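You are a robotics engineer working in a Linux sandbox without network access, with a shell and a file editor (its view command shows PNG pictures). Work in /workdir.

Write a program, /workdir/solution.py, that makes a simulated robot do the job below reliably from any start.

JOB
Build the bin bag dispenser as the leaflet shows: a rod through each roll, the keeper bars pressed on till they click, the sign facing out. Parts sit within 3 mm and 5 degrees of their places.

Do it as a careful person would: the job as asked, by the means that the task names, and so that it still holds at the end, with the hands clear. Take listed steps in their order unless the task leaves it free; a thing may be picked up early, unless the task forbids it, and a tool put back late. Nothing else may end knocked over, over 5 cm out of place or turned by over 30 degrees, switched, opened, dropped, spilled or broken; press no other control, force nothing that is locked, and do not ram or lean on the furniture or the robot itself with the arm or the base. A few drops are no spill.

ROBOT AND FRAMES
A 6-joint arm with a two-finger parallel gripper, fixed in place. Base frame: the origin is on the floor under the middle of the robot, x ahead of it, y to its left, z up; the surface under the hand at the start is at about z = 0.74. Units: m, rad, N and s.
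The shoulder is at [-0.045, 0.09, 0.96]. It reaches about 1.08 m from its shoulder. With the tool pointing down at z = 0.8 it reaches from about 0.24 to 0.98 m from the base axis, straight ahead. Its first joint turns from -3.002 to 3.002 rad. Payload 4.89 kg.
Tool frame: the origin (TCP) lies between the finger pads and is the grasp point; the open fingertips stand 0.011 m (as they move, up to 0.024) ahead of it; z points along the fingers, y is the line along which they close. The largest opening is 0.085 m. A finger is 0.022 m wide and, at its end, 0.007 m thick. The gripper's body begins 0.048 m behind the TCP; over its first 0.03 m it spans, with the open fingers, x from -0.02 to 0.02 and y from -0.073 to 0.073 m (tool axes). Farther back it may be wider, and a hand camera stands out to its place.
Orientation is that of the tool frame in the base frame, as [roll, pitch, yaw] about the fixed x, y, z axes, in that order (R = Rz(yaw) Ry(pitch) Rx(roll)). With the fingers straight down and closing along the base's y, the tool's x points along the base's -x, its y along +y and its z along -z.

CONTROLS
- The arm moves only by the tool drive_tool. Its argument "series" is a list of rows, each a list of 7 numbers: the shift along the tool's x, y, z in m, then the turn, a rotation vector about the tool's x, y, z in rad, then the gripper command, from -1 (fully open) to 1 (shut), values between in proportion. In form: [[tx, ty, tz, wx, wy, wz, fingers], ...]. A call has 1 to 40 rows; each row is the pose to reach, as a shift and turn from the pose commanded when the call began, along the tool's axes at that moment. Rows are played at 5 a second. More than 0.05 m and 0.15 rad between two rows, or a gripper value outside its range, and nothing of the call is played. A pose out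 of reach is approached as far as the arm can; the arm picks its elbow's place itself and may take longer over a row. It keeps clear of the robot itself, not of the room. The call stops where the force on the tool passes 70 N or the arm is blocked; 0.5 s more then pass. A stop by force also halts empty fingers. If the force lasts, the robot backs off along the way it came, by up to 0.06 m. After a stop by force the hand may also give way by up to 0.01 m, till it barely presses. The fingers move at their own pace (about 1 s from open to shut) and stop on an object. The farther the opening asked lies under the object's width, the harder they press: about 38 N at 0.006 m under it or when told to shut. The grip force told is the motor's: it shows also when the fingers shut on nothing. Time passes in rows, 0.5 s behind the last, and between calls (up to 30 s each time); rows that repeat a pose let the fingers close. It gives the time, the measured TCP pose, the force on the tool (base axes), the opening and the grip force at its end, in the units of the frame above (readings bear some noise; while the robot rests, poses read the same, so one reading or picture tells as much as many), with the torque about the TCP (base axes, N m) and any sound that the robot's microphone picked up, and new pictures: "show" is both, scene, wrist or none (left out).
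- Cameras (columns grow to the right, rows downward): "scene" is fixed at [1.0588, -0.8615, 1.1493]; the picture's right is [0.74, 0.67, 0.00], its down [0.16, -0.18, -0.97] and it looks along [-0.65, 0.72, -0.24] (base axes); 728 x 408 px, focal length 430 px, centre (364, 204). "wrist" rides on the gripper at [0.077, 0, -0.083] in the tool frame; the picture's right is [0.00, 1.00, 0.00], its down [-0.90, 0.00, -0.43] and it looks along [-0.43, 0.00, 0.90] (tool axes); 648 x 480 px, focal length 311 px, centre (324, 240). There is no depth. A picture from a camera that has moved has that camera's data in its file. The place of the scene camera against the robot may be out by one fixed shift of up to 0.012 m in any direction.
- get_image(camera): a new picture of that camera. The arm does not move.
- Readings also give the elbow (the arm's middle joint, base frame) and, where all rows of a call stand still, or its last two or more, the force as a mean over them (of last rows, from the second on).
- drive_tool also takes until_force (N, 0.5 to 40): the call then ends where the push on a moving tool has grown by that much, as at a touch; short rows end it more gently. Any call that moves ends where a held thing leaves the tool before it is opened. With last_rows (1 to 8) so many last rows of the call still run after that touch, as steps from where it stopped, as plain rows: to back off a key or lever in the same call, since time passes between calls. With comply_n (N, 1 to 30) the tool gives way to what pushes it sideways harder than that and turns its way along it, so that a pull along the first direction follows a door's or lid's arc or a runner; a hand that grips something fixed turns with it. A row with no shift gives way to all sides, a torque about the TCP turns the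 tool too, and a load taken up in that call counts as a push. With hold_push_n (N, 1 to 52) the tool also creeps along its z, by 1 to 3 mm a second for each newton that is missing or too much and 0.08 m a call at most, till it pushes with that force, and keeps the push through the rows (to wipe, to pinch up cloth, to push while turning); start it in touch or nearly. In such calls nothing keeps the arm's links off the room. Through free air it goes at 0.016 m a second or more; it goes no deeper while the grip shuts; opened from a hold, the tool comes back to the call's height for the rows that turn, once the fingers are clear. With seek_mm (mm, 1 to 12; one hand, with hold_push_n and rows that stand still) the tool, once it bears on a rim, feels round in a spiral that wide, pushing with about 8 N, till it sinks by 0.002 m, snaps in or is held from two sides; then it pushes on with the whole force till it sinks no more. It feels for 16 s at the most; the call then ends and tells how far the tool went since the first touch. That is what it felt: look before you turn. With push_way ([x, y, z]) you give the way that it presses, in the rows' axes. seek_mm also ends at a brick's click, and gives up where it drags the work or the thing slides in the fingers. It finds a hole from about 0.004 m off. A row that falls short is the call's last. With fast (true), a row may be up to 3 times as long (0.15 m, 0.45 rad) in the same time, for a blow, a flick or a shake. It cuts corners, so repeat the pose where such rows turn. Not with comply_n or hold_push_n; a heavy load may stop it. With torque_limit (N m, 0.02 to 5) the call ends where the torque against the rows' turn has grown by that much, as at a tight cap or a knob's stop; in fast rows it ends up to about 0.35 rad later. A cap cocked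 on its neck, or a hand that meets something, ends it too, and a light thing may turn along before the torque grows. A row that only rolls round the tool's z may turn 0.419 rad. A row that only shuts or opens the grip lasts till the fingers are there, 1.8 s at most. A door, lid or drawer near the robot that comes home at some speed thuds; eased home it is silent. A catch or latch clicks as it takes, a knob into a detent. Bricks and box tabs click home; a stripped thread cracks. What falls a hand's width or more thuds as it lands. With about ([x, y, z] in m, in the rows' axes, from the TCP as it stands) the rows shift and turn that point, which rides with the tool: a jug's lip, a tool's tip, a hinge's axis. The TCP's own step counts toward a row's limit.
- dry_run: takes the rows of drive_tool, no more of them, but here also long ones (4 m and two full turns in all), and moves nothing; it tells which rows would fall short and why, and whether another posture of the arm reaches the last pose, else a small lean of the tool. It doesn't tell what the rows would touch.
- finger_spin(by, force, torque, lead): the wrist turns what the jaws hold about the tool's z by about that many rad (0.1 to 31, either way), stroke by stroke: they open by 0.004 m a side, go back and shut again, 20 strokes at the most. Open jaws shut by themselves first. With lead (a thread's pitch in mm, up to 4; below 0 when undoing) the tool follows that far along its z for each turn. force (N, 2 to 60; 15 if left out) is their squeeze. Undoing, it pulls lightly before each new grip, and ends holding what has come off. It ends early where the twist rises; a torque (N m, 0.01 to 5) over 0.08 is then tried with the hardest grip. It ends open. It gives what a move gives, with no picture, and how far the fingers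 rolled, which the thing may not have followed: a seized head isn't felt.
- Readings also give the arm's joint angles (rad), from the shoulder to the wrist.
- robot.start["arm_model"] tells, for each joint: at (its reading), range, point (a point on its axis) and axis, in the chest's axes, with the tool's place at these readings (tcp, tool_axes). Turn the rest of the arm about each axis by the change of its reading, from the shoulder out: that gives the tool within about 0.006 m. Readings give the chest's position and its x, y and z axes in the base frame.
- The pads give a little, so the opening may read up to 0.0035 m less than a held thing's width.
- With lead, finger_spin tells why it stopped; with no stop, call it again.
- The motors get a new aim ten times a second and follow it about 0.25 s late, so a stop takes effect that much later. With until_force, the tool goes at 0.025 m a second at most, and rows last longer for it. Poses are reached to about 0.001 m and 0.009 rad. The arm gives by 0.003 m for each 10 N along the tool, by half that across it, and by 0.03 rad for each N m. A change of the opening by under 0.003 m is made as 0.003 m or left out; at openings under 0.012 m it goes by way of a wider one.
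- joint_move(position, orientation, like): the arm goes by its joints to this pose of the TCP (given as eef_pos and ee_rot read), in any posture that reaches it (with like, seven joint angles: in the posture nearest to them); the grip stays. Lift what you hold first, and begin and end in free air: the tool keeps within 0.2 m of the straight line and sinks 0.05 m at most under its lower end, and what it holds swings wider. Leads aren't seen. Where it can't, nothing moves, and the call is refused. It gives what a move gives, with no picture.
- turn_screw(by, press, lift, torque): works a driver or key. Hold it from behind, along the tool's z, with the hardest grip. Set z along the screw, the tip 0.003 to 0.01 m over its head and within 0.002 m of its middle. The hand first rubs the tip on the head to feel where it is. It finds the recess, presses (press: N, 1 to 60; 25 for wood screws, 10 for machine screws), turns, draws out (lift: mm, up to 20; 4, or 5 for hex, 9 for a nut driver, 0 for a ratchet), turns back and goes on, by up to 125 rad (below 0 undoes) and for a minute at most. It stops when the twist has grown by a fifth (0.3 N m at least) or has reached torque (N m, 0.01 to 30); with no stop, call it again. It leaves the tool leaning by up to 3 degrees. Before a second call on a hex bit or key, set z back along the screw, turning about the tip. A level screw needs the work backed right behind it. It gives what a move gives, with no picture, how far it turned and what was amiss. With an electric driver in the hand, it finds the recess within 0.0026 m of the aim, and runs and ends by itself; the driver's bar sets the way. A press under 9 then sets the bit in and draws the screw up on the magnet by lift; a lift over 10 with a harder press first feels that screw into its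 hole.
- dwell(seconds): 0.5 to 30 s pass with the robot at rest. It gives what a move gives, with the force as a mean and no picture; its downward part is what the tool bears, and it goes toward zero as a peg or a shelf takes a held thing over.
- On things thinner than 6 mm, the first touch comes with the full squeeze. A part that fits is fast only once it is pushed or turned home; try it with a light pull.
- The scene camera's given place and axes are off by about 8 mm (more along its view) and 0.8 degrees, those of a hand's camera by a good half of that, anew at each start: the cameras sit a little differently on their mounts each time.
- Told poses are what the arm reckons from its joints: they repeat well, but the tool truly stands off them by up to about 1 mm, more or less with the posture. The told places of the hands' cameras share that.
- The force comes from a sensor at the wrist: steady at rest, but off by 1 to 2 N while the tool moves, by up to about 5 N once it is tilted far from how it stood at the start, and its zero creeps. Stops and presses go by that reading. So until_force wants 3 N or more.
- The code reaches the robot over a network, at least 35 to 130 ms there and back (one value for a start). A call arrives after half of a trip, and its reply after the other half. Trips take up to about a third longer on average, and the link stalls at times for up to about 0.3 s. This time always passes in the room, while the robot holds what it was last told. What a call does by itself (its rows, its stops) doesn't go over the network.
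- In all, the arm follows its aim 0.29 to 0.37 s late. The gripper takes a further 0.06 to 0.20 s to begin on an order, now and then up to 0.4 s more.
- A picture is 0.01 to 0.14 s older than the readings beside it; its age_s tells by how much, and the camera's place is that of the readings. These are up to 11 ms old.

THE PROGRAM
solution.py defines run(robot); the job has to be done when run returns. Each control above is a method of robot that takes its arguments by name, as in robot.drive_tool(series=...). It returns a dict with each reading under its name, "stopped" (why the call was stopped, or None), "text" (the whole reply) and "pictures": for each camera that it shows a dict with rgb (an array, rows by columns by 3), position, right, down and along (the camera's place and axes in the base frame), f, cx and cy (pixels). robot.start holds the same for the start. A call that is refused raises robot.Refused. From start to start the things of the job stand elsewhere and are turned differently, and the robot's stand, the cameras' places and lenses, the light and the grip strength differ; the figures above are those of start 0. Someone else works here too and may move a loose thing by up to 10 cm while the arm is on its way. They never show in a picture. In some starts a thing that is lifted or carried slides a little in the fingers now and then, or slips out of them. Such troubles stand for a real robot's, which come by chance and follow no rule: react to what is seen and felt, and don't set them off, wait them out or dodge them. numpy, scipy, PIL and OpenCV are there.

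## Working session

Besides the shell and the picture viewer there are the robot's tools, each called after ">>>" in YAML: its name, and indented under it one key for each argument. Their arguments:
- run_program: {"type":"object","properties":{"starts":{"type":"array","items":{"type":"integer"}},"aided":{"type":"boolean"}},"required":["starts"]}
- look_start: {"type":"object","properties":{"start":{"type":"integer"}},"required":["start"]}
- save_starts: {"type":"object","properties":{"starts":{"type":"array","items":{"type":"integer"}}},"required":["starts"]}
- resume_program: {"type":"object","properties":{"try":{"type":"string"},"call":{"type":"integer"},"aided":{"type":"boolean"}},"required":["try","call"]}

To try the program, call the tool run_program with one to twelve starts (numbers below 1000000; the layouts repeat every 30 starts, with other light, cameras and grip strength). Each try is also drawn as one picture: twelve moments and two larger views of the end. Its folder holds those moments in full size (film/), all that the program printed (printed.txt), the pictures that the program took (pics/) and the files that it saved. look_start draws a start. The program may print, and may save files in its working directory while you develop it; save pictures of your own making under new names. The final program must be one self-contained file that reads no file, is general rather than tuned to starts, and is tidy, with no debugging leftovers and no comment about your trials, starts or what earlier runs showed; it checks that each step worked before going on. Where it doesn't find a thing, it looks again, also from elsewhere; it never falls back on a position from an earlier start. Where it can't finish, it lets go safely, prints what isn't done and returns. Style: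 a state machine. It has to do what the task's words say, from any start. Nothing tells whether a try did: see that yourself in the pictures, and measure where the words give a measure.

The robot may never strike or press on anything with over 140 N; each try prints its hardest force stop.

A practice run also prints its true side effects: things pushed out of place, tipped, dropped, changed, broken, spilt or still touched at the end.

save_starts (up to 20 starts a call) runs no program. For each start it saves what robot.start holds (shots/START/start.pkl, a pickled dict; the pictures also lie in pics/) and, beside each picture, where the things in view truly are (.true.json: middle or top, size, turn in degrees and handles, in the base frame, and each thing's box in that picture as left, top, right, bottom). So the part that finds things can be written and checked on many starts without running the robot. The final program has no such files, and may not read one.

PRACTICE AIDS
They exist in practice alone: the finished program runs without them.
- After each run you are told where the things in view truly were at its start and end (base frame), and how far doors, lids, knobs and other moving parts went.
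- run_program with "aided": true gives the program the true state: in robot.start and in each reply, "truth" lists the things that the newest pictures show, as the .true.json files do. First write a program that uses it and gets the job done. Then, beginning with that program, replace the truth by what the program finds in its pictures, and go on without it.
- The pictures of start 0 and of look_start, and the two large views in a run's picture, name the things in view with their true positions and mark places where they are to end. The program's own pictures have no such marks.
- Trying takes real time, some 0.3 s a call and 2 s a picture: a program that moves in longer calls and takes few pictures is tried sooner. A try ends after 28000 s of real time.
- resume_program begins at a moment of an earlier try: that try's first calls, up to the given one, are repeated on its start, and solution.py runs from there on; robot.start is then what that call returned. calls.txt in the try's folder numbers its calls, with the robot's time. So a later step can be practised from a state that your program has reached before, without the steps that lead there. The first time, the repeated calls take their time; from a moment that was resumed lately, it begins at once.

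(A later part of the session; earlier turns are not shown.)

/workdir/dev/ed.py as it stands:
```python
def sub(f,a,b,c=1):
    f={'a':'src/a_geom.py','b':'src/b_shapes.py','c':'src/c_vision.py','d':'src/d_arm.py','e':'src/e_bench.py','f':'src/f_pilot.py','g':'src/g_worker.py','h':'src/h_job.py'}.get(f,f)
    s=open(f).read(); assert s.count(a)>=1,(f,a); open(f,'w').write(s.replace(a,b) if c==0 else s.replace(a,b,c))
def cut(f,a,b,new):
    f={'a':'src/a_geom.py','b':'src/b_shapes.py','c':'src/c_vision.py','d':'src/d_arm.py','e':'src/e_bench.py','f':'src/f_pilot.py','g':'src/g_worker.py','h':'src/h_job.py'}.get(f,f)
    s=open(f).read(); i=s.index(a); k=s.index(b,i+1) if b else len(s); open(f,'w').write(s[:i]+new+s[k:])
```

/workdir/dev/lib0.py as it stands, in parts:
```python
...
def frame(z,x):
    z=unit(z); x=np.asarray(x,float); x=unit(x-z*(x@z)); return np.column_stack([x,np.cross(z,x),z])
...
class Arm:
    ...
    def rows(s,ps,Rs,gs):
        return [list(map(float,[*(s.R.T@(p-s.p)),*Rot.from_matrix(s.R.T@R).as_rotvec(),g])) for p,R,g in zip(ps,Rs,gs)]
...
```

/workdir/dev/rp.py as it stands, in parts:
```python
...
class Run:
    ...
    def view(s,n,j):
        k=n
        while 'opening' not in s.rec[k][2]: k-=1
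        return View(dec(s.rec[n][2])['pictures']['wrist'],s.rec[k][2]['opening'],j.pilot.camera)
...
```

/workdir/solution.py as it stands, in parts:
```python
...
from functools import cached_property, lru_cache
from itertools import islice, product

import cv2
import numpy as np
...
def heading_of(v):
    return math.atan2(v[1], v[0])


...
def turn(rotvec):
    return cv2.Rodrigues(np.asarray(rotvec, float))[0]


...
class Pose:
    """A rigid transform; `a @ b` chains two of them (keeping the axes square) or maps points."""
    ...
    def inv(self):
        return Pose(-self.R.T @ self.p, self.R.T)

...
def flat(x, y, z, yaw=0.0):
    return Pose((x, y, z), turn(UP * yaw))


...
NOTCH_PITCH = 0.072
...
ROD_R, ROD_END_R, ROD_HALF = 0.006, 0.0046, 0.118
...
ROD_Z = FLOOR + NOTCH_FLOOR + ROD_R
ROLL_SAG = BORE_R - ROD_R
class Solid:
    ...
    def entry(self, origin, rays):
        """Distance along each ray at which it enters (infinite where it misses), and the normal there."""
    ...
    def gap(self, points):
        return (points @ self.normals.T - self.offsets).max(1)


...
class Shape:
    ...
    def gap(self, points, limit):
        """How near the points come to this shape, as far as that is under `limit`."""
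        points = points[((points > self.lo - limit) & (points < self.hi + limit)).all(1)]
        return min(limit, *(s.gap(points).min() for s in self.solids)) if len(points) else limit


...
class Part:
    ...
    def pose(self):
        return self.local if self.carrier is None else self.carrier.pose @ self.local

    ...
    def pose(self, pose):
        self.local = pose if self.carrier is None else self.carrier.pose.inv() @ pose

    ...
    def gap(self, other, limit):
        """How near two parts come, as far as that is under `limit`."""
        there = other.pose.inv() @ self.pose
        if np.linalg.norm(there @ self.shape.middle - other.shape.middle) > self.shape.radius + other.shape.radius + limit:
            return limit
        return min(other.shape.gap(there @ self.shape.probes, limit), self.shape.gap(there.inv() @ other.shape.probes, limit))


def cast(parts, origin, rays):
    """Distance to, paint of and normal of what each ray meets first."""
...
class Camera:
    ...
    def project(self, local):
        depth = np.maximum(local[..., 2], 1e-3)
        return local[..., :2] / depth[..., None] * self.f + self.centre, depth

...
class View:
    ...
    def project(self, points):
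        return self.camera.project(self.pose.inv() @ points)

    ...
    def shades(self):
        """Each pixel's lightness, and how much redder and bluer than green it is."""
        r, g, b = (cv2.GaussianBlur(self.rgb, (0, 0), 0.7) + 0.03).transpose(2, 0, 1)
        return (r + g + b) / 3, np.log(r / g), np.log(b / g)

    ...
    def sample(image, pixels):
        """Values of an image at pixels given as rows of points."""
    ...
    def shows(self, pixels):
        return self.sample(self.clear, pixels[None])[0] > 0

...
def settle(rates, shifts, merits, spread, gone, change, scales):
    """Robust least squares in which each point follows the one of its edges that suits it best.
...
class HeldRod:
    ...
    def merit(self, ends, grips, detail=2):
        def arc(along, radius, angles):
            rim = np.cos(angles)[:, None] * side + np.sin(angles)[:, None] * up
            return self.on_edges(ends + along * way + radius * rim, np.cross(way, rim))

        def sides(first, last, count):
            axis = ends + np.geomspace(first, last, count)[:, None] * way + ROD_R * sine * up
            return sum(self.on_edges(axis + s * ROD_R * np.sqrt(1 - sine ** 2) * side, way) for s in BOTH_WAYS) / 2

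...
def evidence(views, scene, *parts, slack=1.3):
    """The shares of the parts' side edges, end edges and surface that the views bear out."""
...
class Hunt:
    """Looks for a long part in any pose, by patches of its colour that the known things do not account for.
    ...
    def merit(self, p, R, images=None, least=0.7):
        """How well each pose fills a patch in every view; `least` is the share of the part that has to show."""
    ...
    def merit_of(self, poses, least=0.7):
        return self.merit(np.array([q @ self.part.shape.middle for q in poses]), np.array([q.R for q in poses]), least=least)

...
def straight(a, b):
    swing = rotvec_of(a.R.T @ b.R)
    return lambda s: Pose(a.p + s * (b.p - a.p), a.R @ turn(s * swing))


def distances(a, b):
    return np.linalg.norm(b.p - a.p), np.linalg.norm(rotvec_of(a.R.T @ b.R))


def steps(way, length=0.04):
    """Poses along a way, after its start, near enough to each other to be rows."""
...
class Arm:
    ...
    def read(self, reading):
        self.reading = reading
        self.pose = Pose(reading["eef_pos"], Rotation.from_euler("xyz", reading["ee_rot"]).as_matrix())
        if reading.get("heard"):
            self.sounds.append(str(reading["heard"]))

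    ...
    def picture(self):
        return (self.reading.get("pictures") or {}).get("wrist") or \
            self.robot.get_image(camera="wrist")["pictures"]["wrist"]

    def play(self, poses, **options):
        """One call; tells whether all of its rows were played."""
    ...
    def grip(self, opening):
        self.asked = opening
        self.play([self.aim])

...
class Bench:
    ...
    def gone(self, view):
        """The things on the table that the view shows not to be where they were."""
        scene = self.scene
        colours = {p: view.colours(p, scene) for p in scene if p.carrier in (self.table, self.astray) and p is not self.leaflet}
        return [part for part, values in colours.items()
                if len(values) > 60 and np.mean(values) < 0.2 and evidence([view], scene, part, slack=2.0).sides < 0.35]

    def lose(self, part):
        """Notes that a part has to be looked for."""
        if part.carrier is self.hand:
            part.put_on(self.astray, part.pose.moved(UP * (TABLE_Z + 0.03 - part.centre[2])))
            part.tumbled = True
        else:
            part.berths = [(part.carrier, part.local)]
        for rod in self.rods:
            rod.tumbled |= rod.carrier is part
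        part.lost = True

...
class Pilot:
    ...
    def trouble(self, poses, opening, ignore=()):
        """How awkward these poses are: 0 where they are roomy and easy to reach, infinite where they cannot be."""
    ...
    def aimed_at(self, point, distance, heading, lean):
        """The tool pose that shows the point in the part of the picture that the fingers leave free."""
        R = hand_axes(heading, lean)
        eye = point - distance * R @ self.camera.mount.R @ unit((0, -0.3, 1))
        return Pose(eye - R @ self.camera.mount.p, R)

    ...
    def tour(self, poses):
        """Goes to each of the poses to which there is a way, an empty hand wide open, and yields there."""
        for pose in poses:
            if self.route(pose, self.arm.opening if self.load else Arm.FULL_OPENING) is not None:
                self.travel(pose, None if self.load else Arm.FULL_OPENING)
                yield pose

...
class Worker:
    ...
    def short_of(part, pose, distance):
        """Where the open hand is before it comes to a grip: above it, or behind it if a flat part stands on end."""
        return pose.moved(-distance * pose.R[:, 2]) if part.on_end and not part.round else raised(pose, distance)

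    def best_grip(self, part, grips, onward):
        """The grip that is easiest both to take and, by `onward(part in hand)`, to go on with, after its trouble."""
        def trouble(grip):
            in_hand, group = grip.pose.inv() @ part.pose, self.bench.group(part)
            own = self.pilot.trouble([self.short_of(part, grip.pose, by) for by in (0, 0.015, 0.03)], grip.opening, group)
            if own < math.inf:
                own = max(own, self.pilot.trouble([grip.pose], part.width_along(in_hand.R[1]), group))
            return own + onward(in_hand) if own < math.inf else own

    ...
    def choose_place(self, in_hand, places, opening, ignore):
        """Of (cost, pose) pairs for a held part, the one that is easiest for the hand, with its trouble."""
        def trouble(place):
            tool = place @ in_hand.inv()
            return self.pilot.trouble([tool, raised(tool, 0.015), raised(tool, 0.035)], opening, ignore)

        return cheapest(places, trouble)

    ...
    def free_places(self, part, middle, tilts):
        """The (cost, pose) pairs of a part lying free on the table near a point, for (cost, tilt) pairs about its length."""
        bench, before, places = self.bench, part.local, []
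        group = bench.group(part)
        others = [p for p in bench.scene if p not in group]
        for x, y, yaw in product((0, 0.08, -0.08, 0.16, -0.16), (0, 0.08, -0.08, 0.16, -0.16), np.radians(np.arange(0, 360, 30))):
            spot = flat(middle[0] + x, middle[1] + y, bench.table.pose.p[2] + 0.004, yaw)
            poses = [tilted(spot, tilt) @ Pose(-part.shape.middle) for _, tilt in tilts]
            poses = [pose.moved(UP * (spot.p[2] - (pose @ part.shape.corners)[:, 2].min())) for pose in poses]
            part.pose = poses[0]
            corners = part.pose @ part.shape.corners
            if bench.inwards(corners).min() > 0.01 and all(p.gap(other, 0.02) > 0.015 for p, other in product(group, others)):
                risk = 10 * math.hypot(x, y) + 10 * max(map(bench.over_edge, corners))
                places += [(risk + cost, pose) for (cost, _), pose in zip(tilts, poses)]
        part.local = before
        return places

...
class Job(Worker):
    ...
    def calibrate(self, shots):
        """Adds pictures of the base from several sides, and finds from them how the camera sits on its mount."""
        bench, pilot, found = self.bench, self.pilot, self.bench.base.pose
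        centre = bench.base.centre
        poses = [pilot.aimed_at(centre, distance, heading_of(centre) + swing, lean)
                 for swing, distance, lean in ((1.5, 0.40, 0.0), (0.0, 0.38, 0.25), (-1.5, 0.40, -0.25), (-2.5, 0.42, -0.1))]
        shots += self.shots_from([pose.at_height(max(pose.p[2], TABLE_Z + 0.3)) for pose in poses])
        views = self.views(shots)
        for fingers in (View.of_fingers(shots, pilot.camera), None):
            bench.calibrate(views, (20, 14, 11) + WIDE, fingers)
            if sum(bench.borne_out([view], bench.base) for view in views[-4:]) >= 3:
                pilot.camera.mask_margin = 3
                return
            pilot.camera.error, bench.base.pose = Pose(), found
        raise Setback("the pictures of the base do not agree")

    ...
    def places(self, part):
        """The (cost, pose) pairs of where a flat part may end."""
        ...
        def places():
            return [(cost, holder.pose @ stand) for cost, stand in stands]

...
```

```bash
cd /workdir; awk 'length>120 {print FILENAME":"FNR": "$0}' src/*.py; sed -n 412,432p src/h_job.py; cat dev/ed.py
```

```text
src/b_shapes.py:280:         if np.linalg.norm(there @ self.shape.middle - other.shape.middle) > self.shape.radius + other.shape.radius + limit:
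src/b_shapes.py:282:         return min(other.shape.gap(there @ self.shape.probes, limit), self.shape.gap(there.inv() @ other.shape.probes, limit))
src/c_vision.py:241:         return ~self.shows(self.project(points)[0]) | (cast(scene, self.pose.p, sight / lengths[:, None])[0] < lengths - 0.004)
src/c_vision.py:340:             tries = [settle(rates, shifts, merits, spread, gone, start, (1.2, 0.8, 0.6, 0.6)) for start in (still, change)]
src/c_vision.py:397:         merit += arc(0, ROD_END_R, np.linspace(0, 2 * math.pi, 16 * detail, endpoint=False)) + sides(0.005, 0.065, 10 * detail)
src/c_vision.py:399:             merit += 0.5 * sides(0.11, 0.23, 12) + 0.4 * arc(2 * ROD_HALF - 0.003, ROD_R, np.linspace(0.5, math.pi - 0.5, 7))
src/c_vision.py:406:         ends = ends[(np.abs(np.linalg.norm(ends - self.grip, axis=1) - self.stub) < 0.016) & (np.abs(ends[:, 1]) < 0.004)]
src/c_vision.py:510:             light, clear = np.log(view.sample(view.shades[0], pixels) + 0.05), view.sample(view.clear, pixels) * (depth > 0.05)
src/c_vision.py:570:         return self.merit(np.array([q @ self.part.shape.middle for q in poses]), np.array([q.R for q in poses]), least=least)
src/c_vision.py:593:             images = [np.dstack([cv2.GaussianBlur(image[..., :2], (0, 0), blur), image[..., 2]]) for image in self.images]
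src/d_arm.py:161:         poses = [row for a, b in zip([self.aim] + poses, poses) for row in steps(straight(a, b), 0.045)] + poses[-1:] * rest
src/e_bench.py:79:         """Tells whether the views show the part about where it is thought to be, and if so takes its place from them."""
src/e_bench.py:82:             return max(evidence(views, self.scene, part).sides, Hunt(views, self.scene, part).merit_of([part.pose])[0]) > 0.35
src/e_bench.py:147:         colours = {p: view.colours(p, scene) for p in scene if p.carrier in (self.table, self.astray) and p is not self.leaflet}
src/e_bench.py:167:         return np.mean([np.prod(evidence(views, scene, p, slack=max(slack, 3.0 * (p in self.rods)))) ** (1 / 3) for p in parts])
src/e_bench.py:203:                 best = max(best, (merit + 0.06 * in_berth, in_berth, part.carrier, part.local), key=lambda entry: entry[0])
src/f_pilot.py:81:         return sum(any(np.less(distances(pose, mishap), (0.04, 0.2)).all() for pose in poses) for mishap in self.mishaps)
src/g_worker.py:42:         return [(self.arm.picture(), self.arm.opening) for _ in self.pilot.tour(map(self.pilot.kinematics.drawn_in, poses))]
src/g_worker.py:104:             own = self.pilot.trouble([self.short_of(part, grip.pose, by) for by in (0, 0.015, 0.03)], grip.opening, group)
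src/g_worker.py:286:         """The (cost, pose) pairs of a part lying free on the table near a point, for (cost, tilt) pairs about its length."""
src/g_worker.py:290:         for x, y, yaw in product((0, 0.08, -0.08, 0.16, -0.16), (0, 0.08, -0.08, 0.16, -0.16), np.radians(np.arange(0, 360, 30))):
src/g_worker.py:296:             if bench.inwards(corners).min() > 0.01 and all(p.gap(other, 0.02) > 0.015 for p, other in product(group, others)):
src/g_worker.py:319:         berth, tilts = carrier.pose @ local, [(0, tilt) for tilt in np.radians(np.arange(0, 360, 15 if part.round else 360))]
src/h_job.py:108:                  for swing, distance, lean in ((1.5, 0.40, 0.0), (0.0, 0.38, 0.25), (-1.5, 0.40, -0.25), (-2.5, 0.42, -0.1))]
src/h_job.py:149:         return self.best_grip(part, grips, lambda in_hand: self.choose_place(in_hand, places, part.width + 0.01, [part])[0])
src/h_job.py:198:             return place @ corner @ Pose((across, -side * inset, height), turn((-side * dip, 0, 0))) @ (sign.local @ corner).inv()
src/h_job.py:227:         return middle < 0.36 * entry and (part.pose @ part.shape.corners - place @ part.shape.corners)[:, 2].max() < 0.55 * entry
src/h_job.py:233:         """Looks at a flat part on the base from the side, and tells whether all of it is in the nearest of its places."""
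src/h_job.py:241:         off, place = min(((np.abs(corners - place @ part.shape.corners).max(), place) for _, place in self.places(part)),
src/h_job.py:362:             cost = 2 * abs(lean - 0.55) + 20 * aside + 1500 * max(0, 0.006 - bite) - 100 * bite + 3 * (1 - frame.R[2, 2])
src/h_job.py:634:         return self.bench.base.pose @ flat(0, NOTCH_PITCH * (1 - self.bench.rolls.index(roll)), ROD_Z - ROLL_SAG, math.pi / 2)
src/h_job.py:722:         missing = [part.name for part in (*bench.plates, *bench.rolls, *bench.keepers, bench.sign) if part not in self.done]
        _, grip = self.edge_grip(sign, self.shelves())
        if grip is None:
            return State.UPEND
        self.take(sign, grip)
        self.insert(bench.rack, self.shelves, RIB_TOP - RACK_FLOOR, 5)
        sign.put_on(bench.astray)
        return self.next_state()

    # ------------------------------------------------------------ rolls and rods

    def roll_grips(self, roll, opening, depth):
        """Slanting grips near the top of a standing roll, or grips from above on a lying one.

        A fallen roll may be hemmed in, so it may also be taken near an end or with the fingertips alone.
        """
        if not roll.on_end:
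            choices = (0, 0.2, -0.2, 0.4, -0.4), (0, 0.35, -0.35), (0,), (depth,)
            if roll.carrier is self.bench.astray:
                choices = ((0, 0.4, -0.4, 0.8, -0.8), (0, 0.35, -0.35, 0.7, -0.7, 1.0, -1.0),
                           (0, 0.035, -0.035, 0.068, -0.068), (depth, 0.004, -0.002))
            return [(3 * abs(lean) + 3 * abs(tilt) + 30 * abs(along) + 300 * (depth - reach),
def sub(f,a,b,c=1):
    f={'a':'src/a_geom.py','b':'src/b_shapes.py','c':'src/c_vision.py','d':'src/d_arm.py','e':'src/e_bench.py','f':'src/f_pilot.py','g':'src/g_worker.py','h':'src/h_job.py'}.get(f,f)
    s=open(f).read(); assert s.count(a)>=1,(f,a); open(f,'w').write(s.replace(a,b) if c==0 else s.replace(a,b,c))
def cut(f,a,b,new):
    f={'a':'src/a_geom.py','b':'src/b_shapes.py','c':'src/c_vision.py','d':'src/d_arm.py','e':'src/e_bench.py','f':'src/f_pilot.py','g':'src/g_worker.py','h':'src/h_job.py'}.get(f,f)
    s=open(f).read(); i=s.index(a); k=s.index(b,i+1) if b else len(s); open(f,'w').write(s[:i]+new+s[k:])
```

```bash
cd /workdir; cp -r src /tmp/src_pre_tidy; cat > /tmp/tidy.py <<'E'
exec(open('dev/ed.py').read())
sub('b','''        there = other.pose.inv() @ self.pose
        if np.linalg.norm(there @ self.shape.middle - other.shape.middle) > self.shape.radius + other.shape.radius + limit:
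            return limit
        return min(other.shape.gap(there @ self.shape.probes, limit), self.shape.gap(there.inv() @ other.shape.probes, limit))''',
'''        there, own, others = other.pose.inv() @ self.pose, self.shape, other.shape
        if np.linalg.norm(there @ own.middle - others.middle) > own.radius + others.radius + limit:
            return limit
        return min(others.gap(there @ own.probes, limit), own.gap(there.inv() @ others.probes, limit))''')
sub('c','''        return ~self.shows(self.project(points)[0]) | (cast(scene, self.pose.p, sight / lengths[:, None])[0] < lengths - 0.004)''',
'''        behind = cast(scene, self.pose.p, sight / lengths[:, None])[0] < lengths - 0.004
        return behind | ~self.shows(self.project(points)[0])''')
sub('c','''            tries = [settle(rates, shifts, merits, spread, gone, start, (1.2, 0.8, 0.6, 0.6)) for start in (still, change)]''',
'''            tries = [settle(rates, shifts, merits, spread, gone, start, (1.2, 0.8, 0.6, 0.6))
                     for start in (still, change)]''')
sub('c','''        merit += arc(0, ROD_END_R, np.linspace(0, 2 * math.pi, 16 * detail, endpoint=False)) + sides(0.005, 0.065, 10 * detail)''',
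'''        merit += arc(0, ROD_END_R, np.linspace(0, 2 * math.pi, 16 * detail, endpoint=False))
        merit += sides(0.005, 0.065, 10 * detail)''')
sub('c','''            merit += 0.5 * sides(0.11, 0.23, 12) + 0.4 * arc(2 * ROD_HALF - 0.003, ROD_R, np.linspace(0.5, math.pi - 0.5, 7))''',
'''            merit += 0.5 * sides(0.11, 0.23, 12)
            merit += 0.4 * arc(2 * ROD_HALF - 0.003, ROD_R, np.linspace(0.5, math.pi - 0.5, 7))''')
sub('c','''        ends = ends[(np.abs(np.linalg.norm(ends - self.grip, axis=1) - self.stub) < 0.016) & (np.abs(ends[:, 1]) < 0.004)]''',
'''        stubs = np.linalg.norm(ends - self.grip, axis=1)
        ends = ends[(np.abs(stubs - self.stub) < 0.016) & (np.abs(ends[:, 1]) < 0.004)]''')
sub('c','''            light, clear = np.log(view.sample(view.shades[0], pixels) + 0.05), view.sample(view.clear, pixels) * (depth > 0.05)''',
'''            light = np.log(view.sample(view.shades[0], pixels) + 0.05)
            clear = view.sample(view.clear, pixels) * (depth > 0.05)''')
sub('c','''        return self.merit(np.array([q @ self.part.shape.middle for q in poses]), np.array([q.R for q in poses]), least=least)''',
'''        middles, axes = np.array([q @ self.part.shape.middle for q in poses]), np.array([q.R for q in poses])
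        return self.merit(middles, axes, least=least)''')
sub('c','''            images = [np.dstack([cv2.GaussianBlur(image[..., :2], (0, 0), blur), image[..., 2]]) for image in self.images]''',
'''            images = [np.dstack([cv2.GaussianBlur(image[..., :2], (0, 0), blur), image[..., 2]])
                      for image in self.images]''')
sub('d','''        poses = [row for a, b in zip([self.aim] + poses, poses) for row in steps(straight(a, b), 0.045)] + poses[-1:] * rest
        return all(self.play(poses[first:first + 40], **options) for first in range(0, len(poses), 40))''',
'''        rows = [row for a, b in zip([self.aim] + poses, poses) for row in steps(straight(a, b), 0.045)]
        rows += poses[-1:] * rest
        return all(self.play(rows[first:first + 40], **options) for first in range(0, len(rows), 40))''')
sub('e','''"""Tells whether the views show the part about where it is thought to be, and if so takes its place from them."""''',
'''"""Tells whether the views show the part about where it is thought to be; if so, takes its place from them."""''')
sub('e','''            return max(evidence(views, self.scene, part).sides, Hunt(views, self.scene, part).merit_of([part.pose])[0]) > 0.35''',
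'''            glint = Hunt(views, self.scene, part).merit_of([part.pose])[0]
            return max(evidence(views, self.scene, part).sides, glint) > 0.35''')
cut('e','''        scene = self.scene
        colours = {p''','''
    def lose''','''        def missing(part):
            colours = view.colours(part, scene)
            return len(colours) > 60 and np.mean(colours) < 0.2 and evidence([view], scene, part, slack=2.0).sides < 0.35

        scene = self.scene
        return [p for p in scene if p.carrier in (self.table, self.astray) and p is not self.leaflet and missing(p)]
''')
sub('e','''            return len(colours) > 60 and np.mean(colours) < 0.2 and evidence([view], scene, part, slack=2.0).sides < 0.35
''','''            unlike = len(colours) > 60 and np.mean(colours) < 0.2
            return unlike and evidence([view], scene, part, slack=2.0).sides < 0.35
''')
sub('e','''        return np.mean([np.prod(evidence(views, scene, p, slack=max(slack, 3.0 * (p in self.rods)))) ** (1 / 3) for p in parts])''',
'''        return np.mean([np.prod(evidence(views, scene, p, slack=3.0 if p in self.rods else slack)) ** (1 / 3)
                        for p in parts])''')
sub('e','''                best = max(best, (merit + 0.06 * in_berth, in_berth, part.carrier, part.local), key=lambda entry: entry[0])''',
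'''                best = max(best, (merit + 0.06 * in_berth, in_berth, part.carrier, part.local), key=itemgetter(0))''')
for f in 'cfgh':
    for k in ('entry','option','result'):
        try: sub(f,f'key=lambda {k}: {k}[0]','key=itemgetter(0)',0)
        except AssertionError: pass
sub('a','from itertools import islice, product\n','from itertools import islice, product\nfrom operator import itemgetter\n')
sub('f','''        return sum(any(np.less(distances(pose, mishap), (0.04, 0.2)).all() for pose in poses) for mishap in self.mishaps)''',
'''        return sum(any(np.less(distances(pose, mishap), (0.04, 0.2)).all() for pose in poses)
                   for mishap in self.mishaps)''')
sub('g','''        return [(self.arm.picture(), self.arm.opening) for _ in self.pilot.tour(map(self.pilot.kinematics.drawn_in, poses))]''',
'''        reachable = map(self.pilot.kinematics.drawn_in, poses)
        return [(self.arm.picture(), self.arm.opening) for _ in self.pilot.tour(reachable)]''')
sub('g','''            own = self.pilot.trouble([self.short_of(part, grip.pose, by) for by in (0, 0.015, 0.03)], grip.opening, group)''',
'''            approach = [self.short_of(part, grip.pose, by) for by in (0, 0.015, 0.03)]
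            own = self.pilot.trouble(approach, grip.opening, group)''')
sub('g','''"""The (cost, pose) pairs of a part lying free on the table near a point, for (cost, tilt) pairs about its length."""''',
'''"""The (cost, pose) pairs of a part that lies free on the table near a point, for these (cost, tilt) pairs."""''')
sub('g','''        others = [p for p in bench.scene if p not in group]
        for x, y, yaw in product((0, 0.08, -0.08, 0.16, -0.16), (0, 0.08, -0.08, 0.16, -0.16), np.radians(np.arange(0, 360, 30))):''',
'''        pairs, shifts = list(product(group, (p for p in bench.scene if p not in group))), (0, 0.08, -0.08, 0.16, -0.16)
        for x, y, yaw in product(shifts, shifts, np.radians(np.arange(0, 360, 30))):''')
sub('g','''all(p.gap(other, 0.02) > 0.015 for p, other in product(group, others)):''','''all(p.gap(other, 0.02) > 0.015 for p, other in pairs):''')
sub('g','''        berth, tilts = carrier.pose @ local, [(0, tilt) for tilt in np.radians(np.arange(0, 360, 15 if part.round else 360))]''',
'''        berth = carrier.pose @ local
        tilts = [(0, tilt) for tilt in np.radians(np.arange(0, 360, 15 if part.round else 360))]''')
sub('h','''        poses = [pilot.aimed_at(centre, distance, heading_of(centre) + swing, lean)
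                 for swing, distance, lean in ((1.5, 0.40, 0.0), (0.0, 0.38, 0.25), (-1.5, 0.40, -0.25), (-2.5, 0.42, -0.1))]''',
'''        sides = (1.5, 0.40, 0.0), (0.0, 0.38, 0.25), (-1.5, 0.40, -0.25), (-2.5, 0.42, -0.1)
        poses = [pilot.aimed_at(centre, distance, heading_of(centre) + swing, lean) for swing, distance, lean in sides]''')
sub('h','''        return self.best_grip(part, grips, lambda in_hand: self.choose_place(in_hand, places, part.width + 0.01, [part])[0])''',
'''        opening = part.width + 0.01
        return self.best_grip(part, grips, lambda in_hand: self.choose_place(in_hand, places, opening, [part])[0])''')
sub('h','''            return place @ corner @ Pose((across, -side * inset, height), turn((-side * dip, 0, 0))) @ (sign.local @ corner).inv()''',
'''            offset = Pose((across, -side * inset, height), turn((-side * dip, 0, 0)))
            return place @ corner @ offset @ (sign.local @ corner).inv()''')
sub('h','''        return middle < 0.36 * entry and (part.pose @ part.shape.corners - place @ part.shape.corners)[:, 2].max() < 0.55 * entry''',
'''        highest = (part.pose @ part.shape.corners - place @ part.shape.corners)[:, 2].max()
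        return middle < 0.36 * entry and highest < 0.55 * entry''')
sub('h','''"""Looks at a flat part on the base from the side, and tells whether all of it is in the nearest of its places."""''',
'''"""Looks at a flat part on the base from the side, and tells whether all of it is in one of its places."""''')
sub('h','''        off, place = min(((np.abs(corners - place @ part.shape.corners).max(), place) for _, place in self.places(part)),
                         key=itemgetter(0))''',
'''        offs = [(np.abs(corners - place @ part.shape.corners).max(), place) for _, place in self.places(part)]
        off, place = min(offs, key=itemgetter(0))''')
sub('h','''            cost = 2 * abs(lean - 0.55) + 20 * aside + 1500 * max(0, 0.006 - bite) - 100 * bite + 3 * (1 - frame.R[2, 2])''',
'''            cost = 2 * abs(lean - 0.55) + 20 * aside + 3 * (1 - frame.R[2, 2])
            cost += 1500 * max(0, 0.006 - bite) - 100 * bite''')
sub('h','''        return self.bench.base.pose @ flat(0, NOTCH_PITCH * (1 - self.bench.rolls.index(roll)), ROD_Z - ROLL_SAG, math.pi / 2)''',
'''        notch = NOTCH_PITCH * (1 - self.bench.rolls.index(roll))
        return self.bench.base.pose @ flat(0, notch, ROD_Z - ROLL_SAG, math.pi / 2)''')
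sub('h','''        missing = [part.name for part in (*bench.plates, *bench.rolls, *bench.keepers, bench.sign) if part not in self.done]''',
'''        wanted = [*bench.plates, *bench.rolls, *bench.keepers, bench.sign]
        missing = [part.name for part in wanted if part not in self.done]''')
E
python /tmp/tidy.py; awk 'length>120 {print FILENAME":"FNR": "$0}' src/*.py; dev/build.sh clean; python -c "import ast;ast.parse(open('solution.py').read())"; head -12 solution.py; cat dev/build.sh
```

```text
2672 solution.py
import math
from collections import Counter, namedtuple
from enum import Enum
from functools import cached_property, lru_cache
from itertools import islice, product
from operator import itemgetter

import cv2
import numpy as np
from scipy.ndimage import distance_transform_edt
from scipy.spatial.transform import Rotation

#!/bin/bash
cd /workdir; cat src/*.py > solution.py; [ "$1" = clean ] || { cat dev/spy.py >> solution.py; echo "$1" >> solution.py; }; python -m py_compile solution.py && python -m pyflakes solution.py 2>/dev/null; wc -l solution.py
```

```bash
cd /workdir; python - <<'E'
s=open('src/a_geom.py').read()
doc='''"""Builds the bin bag dispenser: side plates, three rolls on their rods, keeper bars and the sign.

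The parts are found by fitting models of them to the hand camera's pictures. A state machine (`Job`) does the
leaflet's steps in their order, checks each by sight, touch or sound, and looks again for whatever has moved or fallen.
"""

'''
if not s.startswith('"""'): open('src/a_geom.py','w').write(doc+s)
E
dev/build.sh clean; rm -rf /tmp/src_036; cp -r src /tmp/src_036
```

```text
2678 solution.py
```

>>> run_program:
  starts: [150,151,152,154,156,157,160,162]

```text
start 150: the program ran to its end; ended at 1057 s after 453 calls; force stops 0; side effects: none; picture: runs/036_start150/film.png
truly, at the start (base frame, m): dispenser base middle [0.403, 0.422, 0.752], turned 129.0 degrees; side plate middle [0.505, 0.29, 0.779], turned -49.0 degrees; side plate middle [0.534, 0.256, 0.779], turned -49.0 degrees; rod middle [0.188, 0.595, 0.76], turned -29.0 degrees; black bag roll middle [0.171, 0.773, 0.822], turned -11.0 degrees; rod middle [0.222, 0.575, 0.76], turned -29.0 degrees; green bag roll middle [0.318, 0.759, 0.822], turned 0.0 degrees; rod middle [0.257, 0.556, 0.76], turned -29.0 degrees; blue bag roll middle [0.079, 0.623, 0.822], turned 114.0 degrees; colour sign middle [0.564, 0.222, 0.764], turned -139.0 degrees; keeper bar middle [0.603, 0.188, 0.748], turned -44.0 degrees; keeper bar middle [0.804, 0.287, 0.748], turned -56.0 degrees; slide clicker middle [-0.018, 0.76, 0.749], turned -49.0 degrees; travel mouse middle [-0.103, 0.81, 0.754], turned -40.0 degrees; rod rest middle [0.224, 0.575, 0.751], turned 61.0 degrees; notepad middle [0.078, 0.849, 0.75], turned -35.0 degrees
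truly, at the end (base frame, m): dispenser base middle [0.403, 0.422, 0.752], turned 129.0 degrees; side plate middle [0.336, 0.49, 0.781], turned -51.0 degrees; side plate middle [0.455, 0.342, 0.781], turned -51.0 degrees; rod middle [0.396, 0.415, 0.796], turned -141.0 degrees; black bag roll middle [0.451, 0.461, 0.792], turned -141.0 degrees; rod middle [0.339, 0.371, 0.796], turned 39.0 degrees; green bag roll middle [0.396, 0.415, 0.792], turned 39.0 degrees; rod middle [0.452, 0.461, 0.796], turned -141.0 degrees; blue bag roll middle [0.34, 0.371, 0.792], turned 39.0 degrees; colour sign middle [0.491, 0.494, 0.766], turned 129.0 degrees; keeper bar middle [0.336, 0.49, 0.815], turned 129.0 degrees; keeper bar middle [0.455, 0.342, 0.815], turned 129.0 degrees; rod rest middle [0.224, 0.575, 0.751], turned 61.0 degrees; dispenser leaflet middle [0.668, 0.59, 0.873], turned -46.0 degrees; plate rack middle [0.533, 0.258, 0.75], turned -49.0 degrees
Setback while trying to hang the roll in its notches: the part has slipped out of the fingers.
The dispenser is built.

start 151: the program ran to its end; ended at 1729 s after 629 calls; force stops 0; side effects: none; picture: runs/036_start151/film.png
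truly, at the start (base frame, m): dispenser base middle [0.573, 0.537, 0.752], turned -49.0 degrees; side plate middle [0.68, 0.407, 0.779], turned -37.0 degrees; side plate middle [0.716, 0.38, 0.779], turned -37.0 degrees; rod middle [0.314, 0.68, 0.76], turned -44.0 degrees; black bag roll middle [0.314, 0.803, 0.822], turned 112.0 degrees; rod middle [0.342, 0.652, 0.76], turned -44.0 degrees; green bag roll middle [0.468, 0.777, 0.822], turned 82.0 degrees; rod middle [0.371, 0.624, 0.76], turned -44.0 degrees; blue bag roll middle [0.211, 0.688, 0.822], turned -38.0 degrees; colour sign middle [0.753, 0.353, 0.764], turned -127.0 degrees; keeper bar middle [0.774, 0.286, 0.748], turned -45.0 degrees; keeper bar middle [0.811, 0.233, 0.748], turned -29.0 degrees; plate rack middle [0.716, 0.38, 0.75], turned -37.0 degrees; rod rest middle [0.343, 0.651, 0.751], turned 46.0 degrees
truly, at the end (base frame, m): dispenser base middle [0.573, 0.537, 0.752], turned -49.0 degrees; side plate middle [0.643, 0.472, 0.781], turned -49.0 degrees; side plate middle [0.519, 0.615, 0.781], turned -49.0 degrees; rod middle [0.719, 0.36, 0.781], turned -9.0 degrees; black bag roll middle [0.314, 0.803, 0.822], turned 112.0 degrees; green bag roll middle [0.719, 0.359, 0.785], turned 154.0 degrees; rod middle [0.371, 0.624, 0.76], turned -44.0 degrees; blue bag roll middle [0.636, 0.592, 0.792], turned 41.0 degrees; colour sign middle [0.757, 0.353, 0.764], turned -126.0 degrees; keeper bar middle [0.774, 0.286, 0.748], turned -45.0 degrees; keeper bar middle [0.811, 0.233, 0.748], turned -29.0 degrees
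Setback while trying to hang the roll in its notches: the part has slipped out of the fingers.
Setback while trying to lay a roll in the rack: the green roll has not been found.
Setback while trying to lay a roll in the rack: the green roll has not been found.
Setback while trying to lay a roll in the rack: the green roll has not been found.
Setback while trying to lay a roll in the rack: the green roll has not been found.
Setback while trying to lay a roll in the rack: the green roll has not been found.
Setback while trying to lay a roll in the rack: the green roll has not been found.
Setback while trying to lay a roll in the rack: the green roll has not been found.
Setback while trying to lay a roll in the rack: the green roll has not been found.
Setback while trying to lay a roll in the rack: the green roll has not been found.
Setback while trying to lay a roll in the rack: the green roll has not been found.
Setback while trying to lay a roll in the rack: the green roll has not been found.
Not done: green roll, black roll, keeper bar, keeper bar, sign.

start 152: the program ran to its end; ended at 946 s after 420 calls; force stops 0; side effects: none; picture: runs/036_start152/film.png
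truly, at the start (base frame, m): dispenser base middle [0.449, 0.497, 0.752], turned -36.0 degrees; side plate middle [0.571, 0.354, 0.779], turned -42.0 degrees; side plate middle [0.605, 0.324, 0.779], turned -42.0 degrees; rod middle [0.287, 0.69, 0.76], turned -47.0 degrees; black bag roll middle [0.162, 0.746, 0.822], turned 136.0 degrees; rod middle [0.315, 0.661, 0.76], turned -47.0 degrees; green bag roll middle [0.269, 0.915, 0.822], turned 10.0 degrees; rod middle [0.342, 0.631, 0.76], turned -47.0 degrees; blue bag roll middle [0.067, 0.7, 0.822], turned 100.0 degrees; colour sign middle [0.639, 0.294, 0.764], turned -132.0 degrees; keeper bar middle [0.671, 0.235, 0.748], turned 140.0 degrees; keeper bar middle [0.714, 0.178, 0.748], turned 128.0 degrees
truly, at the end (base frame, m): dispenser base middle [0.449, 0.497, 0.752], turned -36.0 degrees; side plate middle [0.532, 0.45, 0.781], turned -35.0 degrees; side plate middle [0.378, 0.561, 0.781], turned -36.0 degrees; rod middle [0.456, 0.506, 0.796], turned 54.0 degrees; black bag roll middle [0.414, 0.446, 0.791], turned -126.0 degrees; rod middle [0.497, 0.564, 0.796], turned -126.0 degrees; green bag roll middle [0.456, 0.506, 0.792], turned 54.0 degrees; rod middle [0.414, 0.447, 0.796], turned -126.0 degrees; blue bag roll middle [0.497, 0.564, 0.792], turned -126.0 degrees; colour sign middle [0.383, 0.405, 0.766], turned -36.0 degrees; keeper bar middle [0.378, 0.561, 0.815], turned -36.0 degrees; keeper bar middle [0.532, 0.45, 0.815], turned -35.0 degrees; plate rack middle [0.607, 0.322, 0.75], turned -42.0 degrees; dispenser leaflet middle [0.628, 0.749, 0.873], turned -49.0 degrees; rod rest middle [0.316, 0.659, 0.751], turned 43.0 degrees
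The dispenser is built.

start 154: the program ran to its end; ended at 973 s after 433 calls; force stops 0; side effects: none; picture: runs/036_start154/film.png
truly, at the start (base frame, m): dispenser base middle [0.448, 0.47, 0.752], turned -44.0 degrees; side plate middle [0.546, 0.358, 0.779], turned -45.0 degrees; side plate middle [0.578, 0.326, 0.779], turned -45.0 degrees; rod middle [0.236, 0.661, 0.76], turned -42.0 degrees; black bag roll middle [0.102, 0.695, 0.822], turned -103.0 degrees; rod middle [0.266, 0.634, 0.76], turned -42.0 degrees; green bag roll middle [0.317, 0.871, 0.822], turned -31.0 degrees; rod middle [0.296, 0.608, 0.76], turned -42.0 degrees; blue bag roll middle [0.21, 0.751, 0.822], turned -64.0 degrees; colour sign middle [0.61, 0.295, 0.764], turned -135.0 degrees; keeper bar middle [0.702, 0.289, 0.748], turned -31.0 degrees; keeper bar middle [0.709, 0.152, 0.748], turned 151.0 degrees; rod rest middle [0.267, 0.634, 0.751], turned 48.0 degrees; plate rack middle [0.578, 0.326, 0.75], turned -45.0 degrees
truly, at the end (base frame, m): dispenser base middle [0.448, 0.47, 0.752], turned -44.0 degrees; side plate middle [0.522, 0.411, 0.781], turned -44.0 degrees; side plate middle [0.386, 0.543, 0.781], turned -44.0 degrees; rod middle [0.404, 0.425, 0.796], turned -134.0 degrees; black bag roll middle [0.404, 0.426, 0.792], turned 46.0 degrees; rod middle [0.504, 0.529, 0.796], turned -134.0 degrees; green bag roll middle [0.454, 0.477, 0.792], turned -134.0 degrees; rod middle [0.454, 0.477, 0.796], turned -134.0 degrees; blue bag roll middle [0.504, 0.529, 0.792], turned 46.0 degrees; colour sign middle [0.368, 0.389, 0.766], turned -44.0 degrees; keeper bar middle [0.386, 0.543, 0.815], turned -44.0 degrees; keeper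 bar middle [0.522, 0.411, 0.815], turned -44.0 degrees; dispenser leaflet middle [0.606, 0.648, 0.873], turned -45.0 degrees; plate rack middle [0.578, 0.326, 0.75], turned -45.0 degrees
Setback while trying to stand a side plate in its channel: the part has slipped out of the fingers.
The dispenser is built.

start 156: the program ran to its end; ended at 894 s after 420 calls; force stops 0; side effects: none; picture: runs/036_start156/film.png
truly, at the start (base frame, m): dispenser base middle [0.391, 0.363, 0.752], turned -42.0 degrees; side plate middle [0.523, 0.262, 0.779], turned -50.0 degrees; side plate middle [0.552, 0.228, 0.779], turned -50.0 degrees; rod middle [0.193, 0.516, 0.76], turned -31.0 degrees; black bag roll middle [0.091, 0.629, 0.822], turned 103.0 degrees; rod middle [0.227, 0.495, 0.76], turned -31.0 degrees; green bag roll middle [0.19, 0.693, 0.822], turned 135.0 degrees; rod middle [0.262, 0.474, 0.76], turned -31.0 degrees; blue bag roll middle [0.039, 0.532, 0.822], turned 130.0 degrees; colour sign middle [0.581, 0.193, 0.764], turned -140.0 degrees; keeper bar middle [0.699, 0.179, 0.748], turned -41.0 degrees; keeper bar middle [0.717, 0.07, 0.748], turned -58.0 degrees; dispenser leaflet middle [0.489, 0.619, 0.873], turned -45.0 degrees; rod rest middle [0.229, 0.495, 0.751], turned 59.0 degrees; notepad middle [0.078, 0.778, 0.75], turned -35.0 degrees; slide clicker middle [-0.018, 0.689, 0.749], turned -49.0 degrees
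truly, at the end (base frame, m): dispenser base middle [0.391, 0.363, 0.752], turned -42.0 degrees; side plate middle [0.469, 0.307, 0.781], turned -42.0 degrees; side plate middle [0.328, 0.435, 0.781], turned -42.0 degrees; rod middle [0.35, 0.318, 0.796], turned -132.0 degrees; black bag roll middle [0.351, 0.318, 0.792], turned -133.0 degrees; rod middle [0.446, 0.425, 0.796], turned -132.0 degrees; green bag roll middle [0.398, 0.369, 0.792], turned 48.0 degrees; rod middle [0.399, 0.37, 0.796], turned 48.0 degrees; blue bag roll middle [0.447, 0.424, 0.792], turned -132.0 degrees; colour sign middle [0.315, 0.279, 0.766], turned -42.0 degrees; keeper bar middle [0.328, 0.435, 0.815], turned 137.0 degrees; keeper bar middle [0.469, 0.307, 0.815], turned 137.0 degrees; plate rack middle [0.552, 0.227, 0.75], turned -50.0 degrees; dispenser leaflet middle [0.489, 0.619, 0.873], turned -45.0 degrees; rod rest middle [0.228, 0.495, 0.751], turned 59.0 degrees
The dispenser is built.

start 157: the program ran to its end; ended at 941 s after 414 calls; force stops 0; side effects: none; picture: runs/036_start157/film.png
truly, at the start (base frame, m): dispenser base middle [0.382, 0.447, 0.752], turned 138.0 degrees; side plate middle [0.522, 0.36, 0.779], turned -42.0 degrees; side plate middle [0.556, 0.33, 0.779], turned -42.0 degrees; rod middle [0.225, 0.653, 0.76], turned -50.0 degrees; black bag roll middle [0.325, 0.819, 0.822], turned -144.0 degrees; rod middle [0.251, 0.622, 0.76], turned -50.0 degrees; green bag roll middle [0.115, 0.776, 0.822], turned 66.0 degrees; rod middle [0.276, 0.591, 0.76], turned -50.0 degrees; blue bag roll middle [0.049, 0.659, 0.822], turned 164.0 degrees; colour sign middle [0.589, 0.3, 0.764], turned -132.0 degrees; keeper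 bar middle [0.614, 0.173, 0.748], turned -40.0 degrees; keeper bar middle [0.703, 0.134, 0.748], turned -21.0 degrees; plate rack middle [0.556, 0.33, 0.75], turned -42.0 degrees; dispenser leaflet middle [0.627, 0.611, 0.873], turned -42.0 degrees
truly, at the end (base frame, m): dispenser base middle [0.382, 0.447, 0.752], turned 138.0 degrees; side plate middle [0.305, 0.504, 0.781], turned -42.0 degrees; side plate middle [0.445, 0.375, 0.781], turned -42.0 degrees; rod middle [0.376, 0.438, 0.796], turned -132.0 degrees; black bag roll middle [0.425, 0.492, 0.792], turned -133.0 degrees; rod middle [0.328, 0.386, 0.796], turned -132.0 degrees; green bag roll middle [0.376, 0.439, 0.792], turned 48.0 degrees; rod middle [0.424, 0.492, 0.796], turned -133.0 degrees; blue bag roll middle [0.327, 0.385, 0.792], turned 48.0 degrees; colour sign middle [0.459, 0.531, 0.766], turned 138.0 degrees; keeper bar middle [0.445, 0.375, 0.815], turned 138.0 degrees; keeper bar middle [0.305, 0.504, 0.815], turned 138.0 degrees; rod rest middle [0.251, 0.621, 0.751], turned 39.0 degrees; dispenser leaflet middle [0.627, 0.611, 0.873], turned -42.0 degrees; plate rack middle [0.556, 0.33, 0.75], turned -42.0 degrees
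The dispenser is built.

start 160: the program ran to its end; ended at 971 s after 416 calls; force stops 0; side effects: none; picture: runs/036_start160/film.png
truly, at the start (base frame, m): dispenser base middle [0.454, 0.382, 0.752], turned -45.0 degrees; side plate middle [0.613, 0.271, 0.779], turned -48.0 degrees; side plate middle [0.643, 0.238, 0.779], turned -48.0 degrees; rod middle [0.293, 0.556, 0.76], turned -45.0 degrees; black bag roll middle [0.146, 0.502, 0.822], turned 117.0 degrees; rod middle [0.321, 0.528, 0.76], turned -45.0 degrees; green bag roll middle [0.302, 0.667, 0.822], turned 42.0 degrees; rod middle [0.349, 0.499, 0.76], turned -45.0 degrees; blue bag roll middle [0.193, 0.59, 0.822], turned 57.0 degrees; colour sign middle [0.674, 0.205, 0.764], turned -138.0 degrees; keeper bar middle [0.76, 0.198, 0.748], turned 140.0 degrees; keeper bar middle [0.727, 0.072, 0.748], turned -44.0 degrees; plate rack middle [0.643, 0.238, 0.75], turned -48.0 degrees; rod rest middle [0.322, 0.527, 0.751], turned 45.0 degrees; dispenser leaflet middle [0.599, 0.604, 0.873], turned -40.0 degrees
truly, at the end (base frame, m): dispenser base middle [0.454, 0.382, 0.752], turned -45.0 degrees; side plate middle [0.53, 0.322, 0.781], turned -45.0 degrees; side plate middle [0.394, 0.455, 0.781], turned -45.0 degrees; rod middle [0.411, 0.338, 0.796], turned -135.0 degrees; black bag roll middle [0.411, 0.338, 0.792], turned -135.0 degrees; rod middle [0.512, 0.44, 0.796], turned -135.0 degrees; green bag roll middle [0.463, 0.389, 0.792], turned 45.0 degrees; rod middle [0.462, 0.388, 0.796], turned 45.0 degrees; blue bag roll middle [0.512, 0.439, 0.792], turned 45.0 degrees; colour sign middle [0.375, 0.3, 0.766], turned -45.0 degrees; keeper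 bar middle [0.53, 0.322, 0.815], turned -45.0 degrees; keeper bar middle [0.394, 0.455, 0.815], turned -45.0 degrees; dispenser leaflet middle [0.599, 0.604, 0.873], turned -40.0 degrees; plate rack middle [0.644, 0.237, 0.75], turned -48.0 degrees; rod rest middle [0.322, 0.527, 0.751], turned 45.0 degrees
The dispenser is built.

start 162: the program ran to its end; ended at 1650 s after 700 calls; force stops 0; side effects: none; picture: runs/036_start162/film.png
truly, at the start (base frame, m): dispenser base middle [0.413, 0.445, 0.752], turned -44.0 degrees; side plate middle [0.504, 0.301, 0.779], turned -55.0 degrees; side plate middle [0.53, 0.264, 0.779], turned -55.0 degrees; rod middle [0.207, 0.583, 0.76], turned -54.0 degrees; black bag roll middle [0.165, 0.69, 0.822], turned 53.0 degrees; rod middle [0.231, 0.55, 0.76], turned -54.0 degrees; green bag roll middle [0.12, 0.61, 0.822], turned 14.0 degrees; rod middle [0.254, 0.518, 0.76], turned -54.0 degrees; blue bag roll middle [0.012, 0.668, 0.822], turned -149.0 degrees; colour sign middle [0.556, 0.228, 0.764], turned -145.0 degrees; keeper bar middle [0.633, 0.216, 0.748], turned -45.0 degrees; keeper bar middle [0.758, 0.28, 0.748], turned -48.0 degrees; rod rest middle [0.232, 0.549, 0.751], turned 36.0 degrees
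truly, at the end (base frame, m): dispenser base middle [0.413, 0.445, 0.752], turned -44.0 degrees; side plate middle [0.489, 0.387, 0.781], turned -44.0 degrees; side plate middle [0.352, 0.519, 0.781], turned -44.0 degrees; black bag roll middle [0.371, 0.402, 0.792], turned 46.0 degrees; green bag roll middle [0.419, 0.452, 0.792], turned -134.0 degrees; blue bag roll middle [0.471, 0.505, 0.792], turned -134.0 degrees; colour sign middle [0.534, 0.291, 0.821], turned -97.0 degrees; keeper bar middle [0.489, 0.387, 0.815], turned -44.0 degrees; keeper bar middle [0.352, 0.519, 0.815], turned -44.0 degrees; sweeper wheel middle [0.995, 0.059, 0.774], turned -135.0 degrees; dust drawer middle [0.93, -0.124, 0.764], turned -45.0 degrees; brush roller middle [0.87, -0.184, 0.765], turned 45.0 degrees; dust drawer middle [0.99, -0.064, 0.764], turned -45.0 degrees; sweeper wheel middle [1.032, 0.022, 0.774], turned -135.0 degrees; plate rack middle [0.529, 0.265, 0.75], turned -55.0 degrees
Setback while trying to stand the sign in its slot: the part has slipped out of the fingers.
Setback while trying to stand a fallen part on its end: the fingers did not shut on the sign.
Setback while trying to stand a fallen part on its end: the sign is not where it was.
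Setback while trying to stand a fallen part on its end: there is no room to take the sign.
Setback while trying to stand a fallen part on its end: there is no room to take the sign.
Setback while trying to stand a fallen part on its end: the fingers did not shut on the sign.
Setback while trying to stand the sign in its slot: the sign is not where it was.
Setback while trying to stand the sign in its slot: the sign has not been found.
Setback while trying to stand the sign in its slot: the sign has not been found.
Setback while trying to stand the sign in its slot: the sign has not been found.
Setback while trying to stand the sign in its slot: the sign has not been found.
Not done: sign.
```

```bash
cd /workdir; ls runs/036_start151; sed -n '1,6p;255,262p' runs/036_start151/calls.txt | cut -c1-400; cat runs/036_start151/pics/002_wrist.json | head -c 900; ls runs/036_start151/pics | wc -l; cat dev/resume.py
```

```text
calls.txt
film
film.png
pics
printed.txt
solution.py
1 3.5 s drive_tool
2 3.6 s get_image
3 6.1 s drive_tool
4 6.1 s get_image
5 8.5 s drive_tool
6 8.5 s get_image
255 570.4 s drive_tool
256 570.4 s get_image
257 574.0 s drive_tool
258 574.0 s get_image
259 582.1 s drive_tool
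260 582.2 s get_image
261 595.9 s drive_tool
262 595.9 s get_image
{"position": [0.4745, 0.0412, 1.284], "right": [-0.0819, 0.9967, 0.0027], "down": [0.9529, 0.0775, 0.2931], "along": [0.2918, 0.0265, -0.9561], "f": 310.6, "cx": 324.0, "cy": 240.0, "age_s": 0.104}532
"""dev/resume.py RUN CALL : appends the state at that call to solution.py"""
exec(open('dev/rp.py').read())
m=Run(sys.argv[1]).snap(int(sys.argv[2]),'=='); print(m[:2])
open('solution.py','a').write('RESUME=%r\n'%m[2])
```

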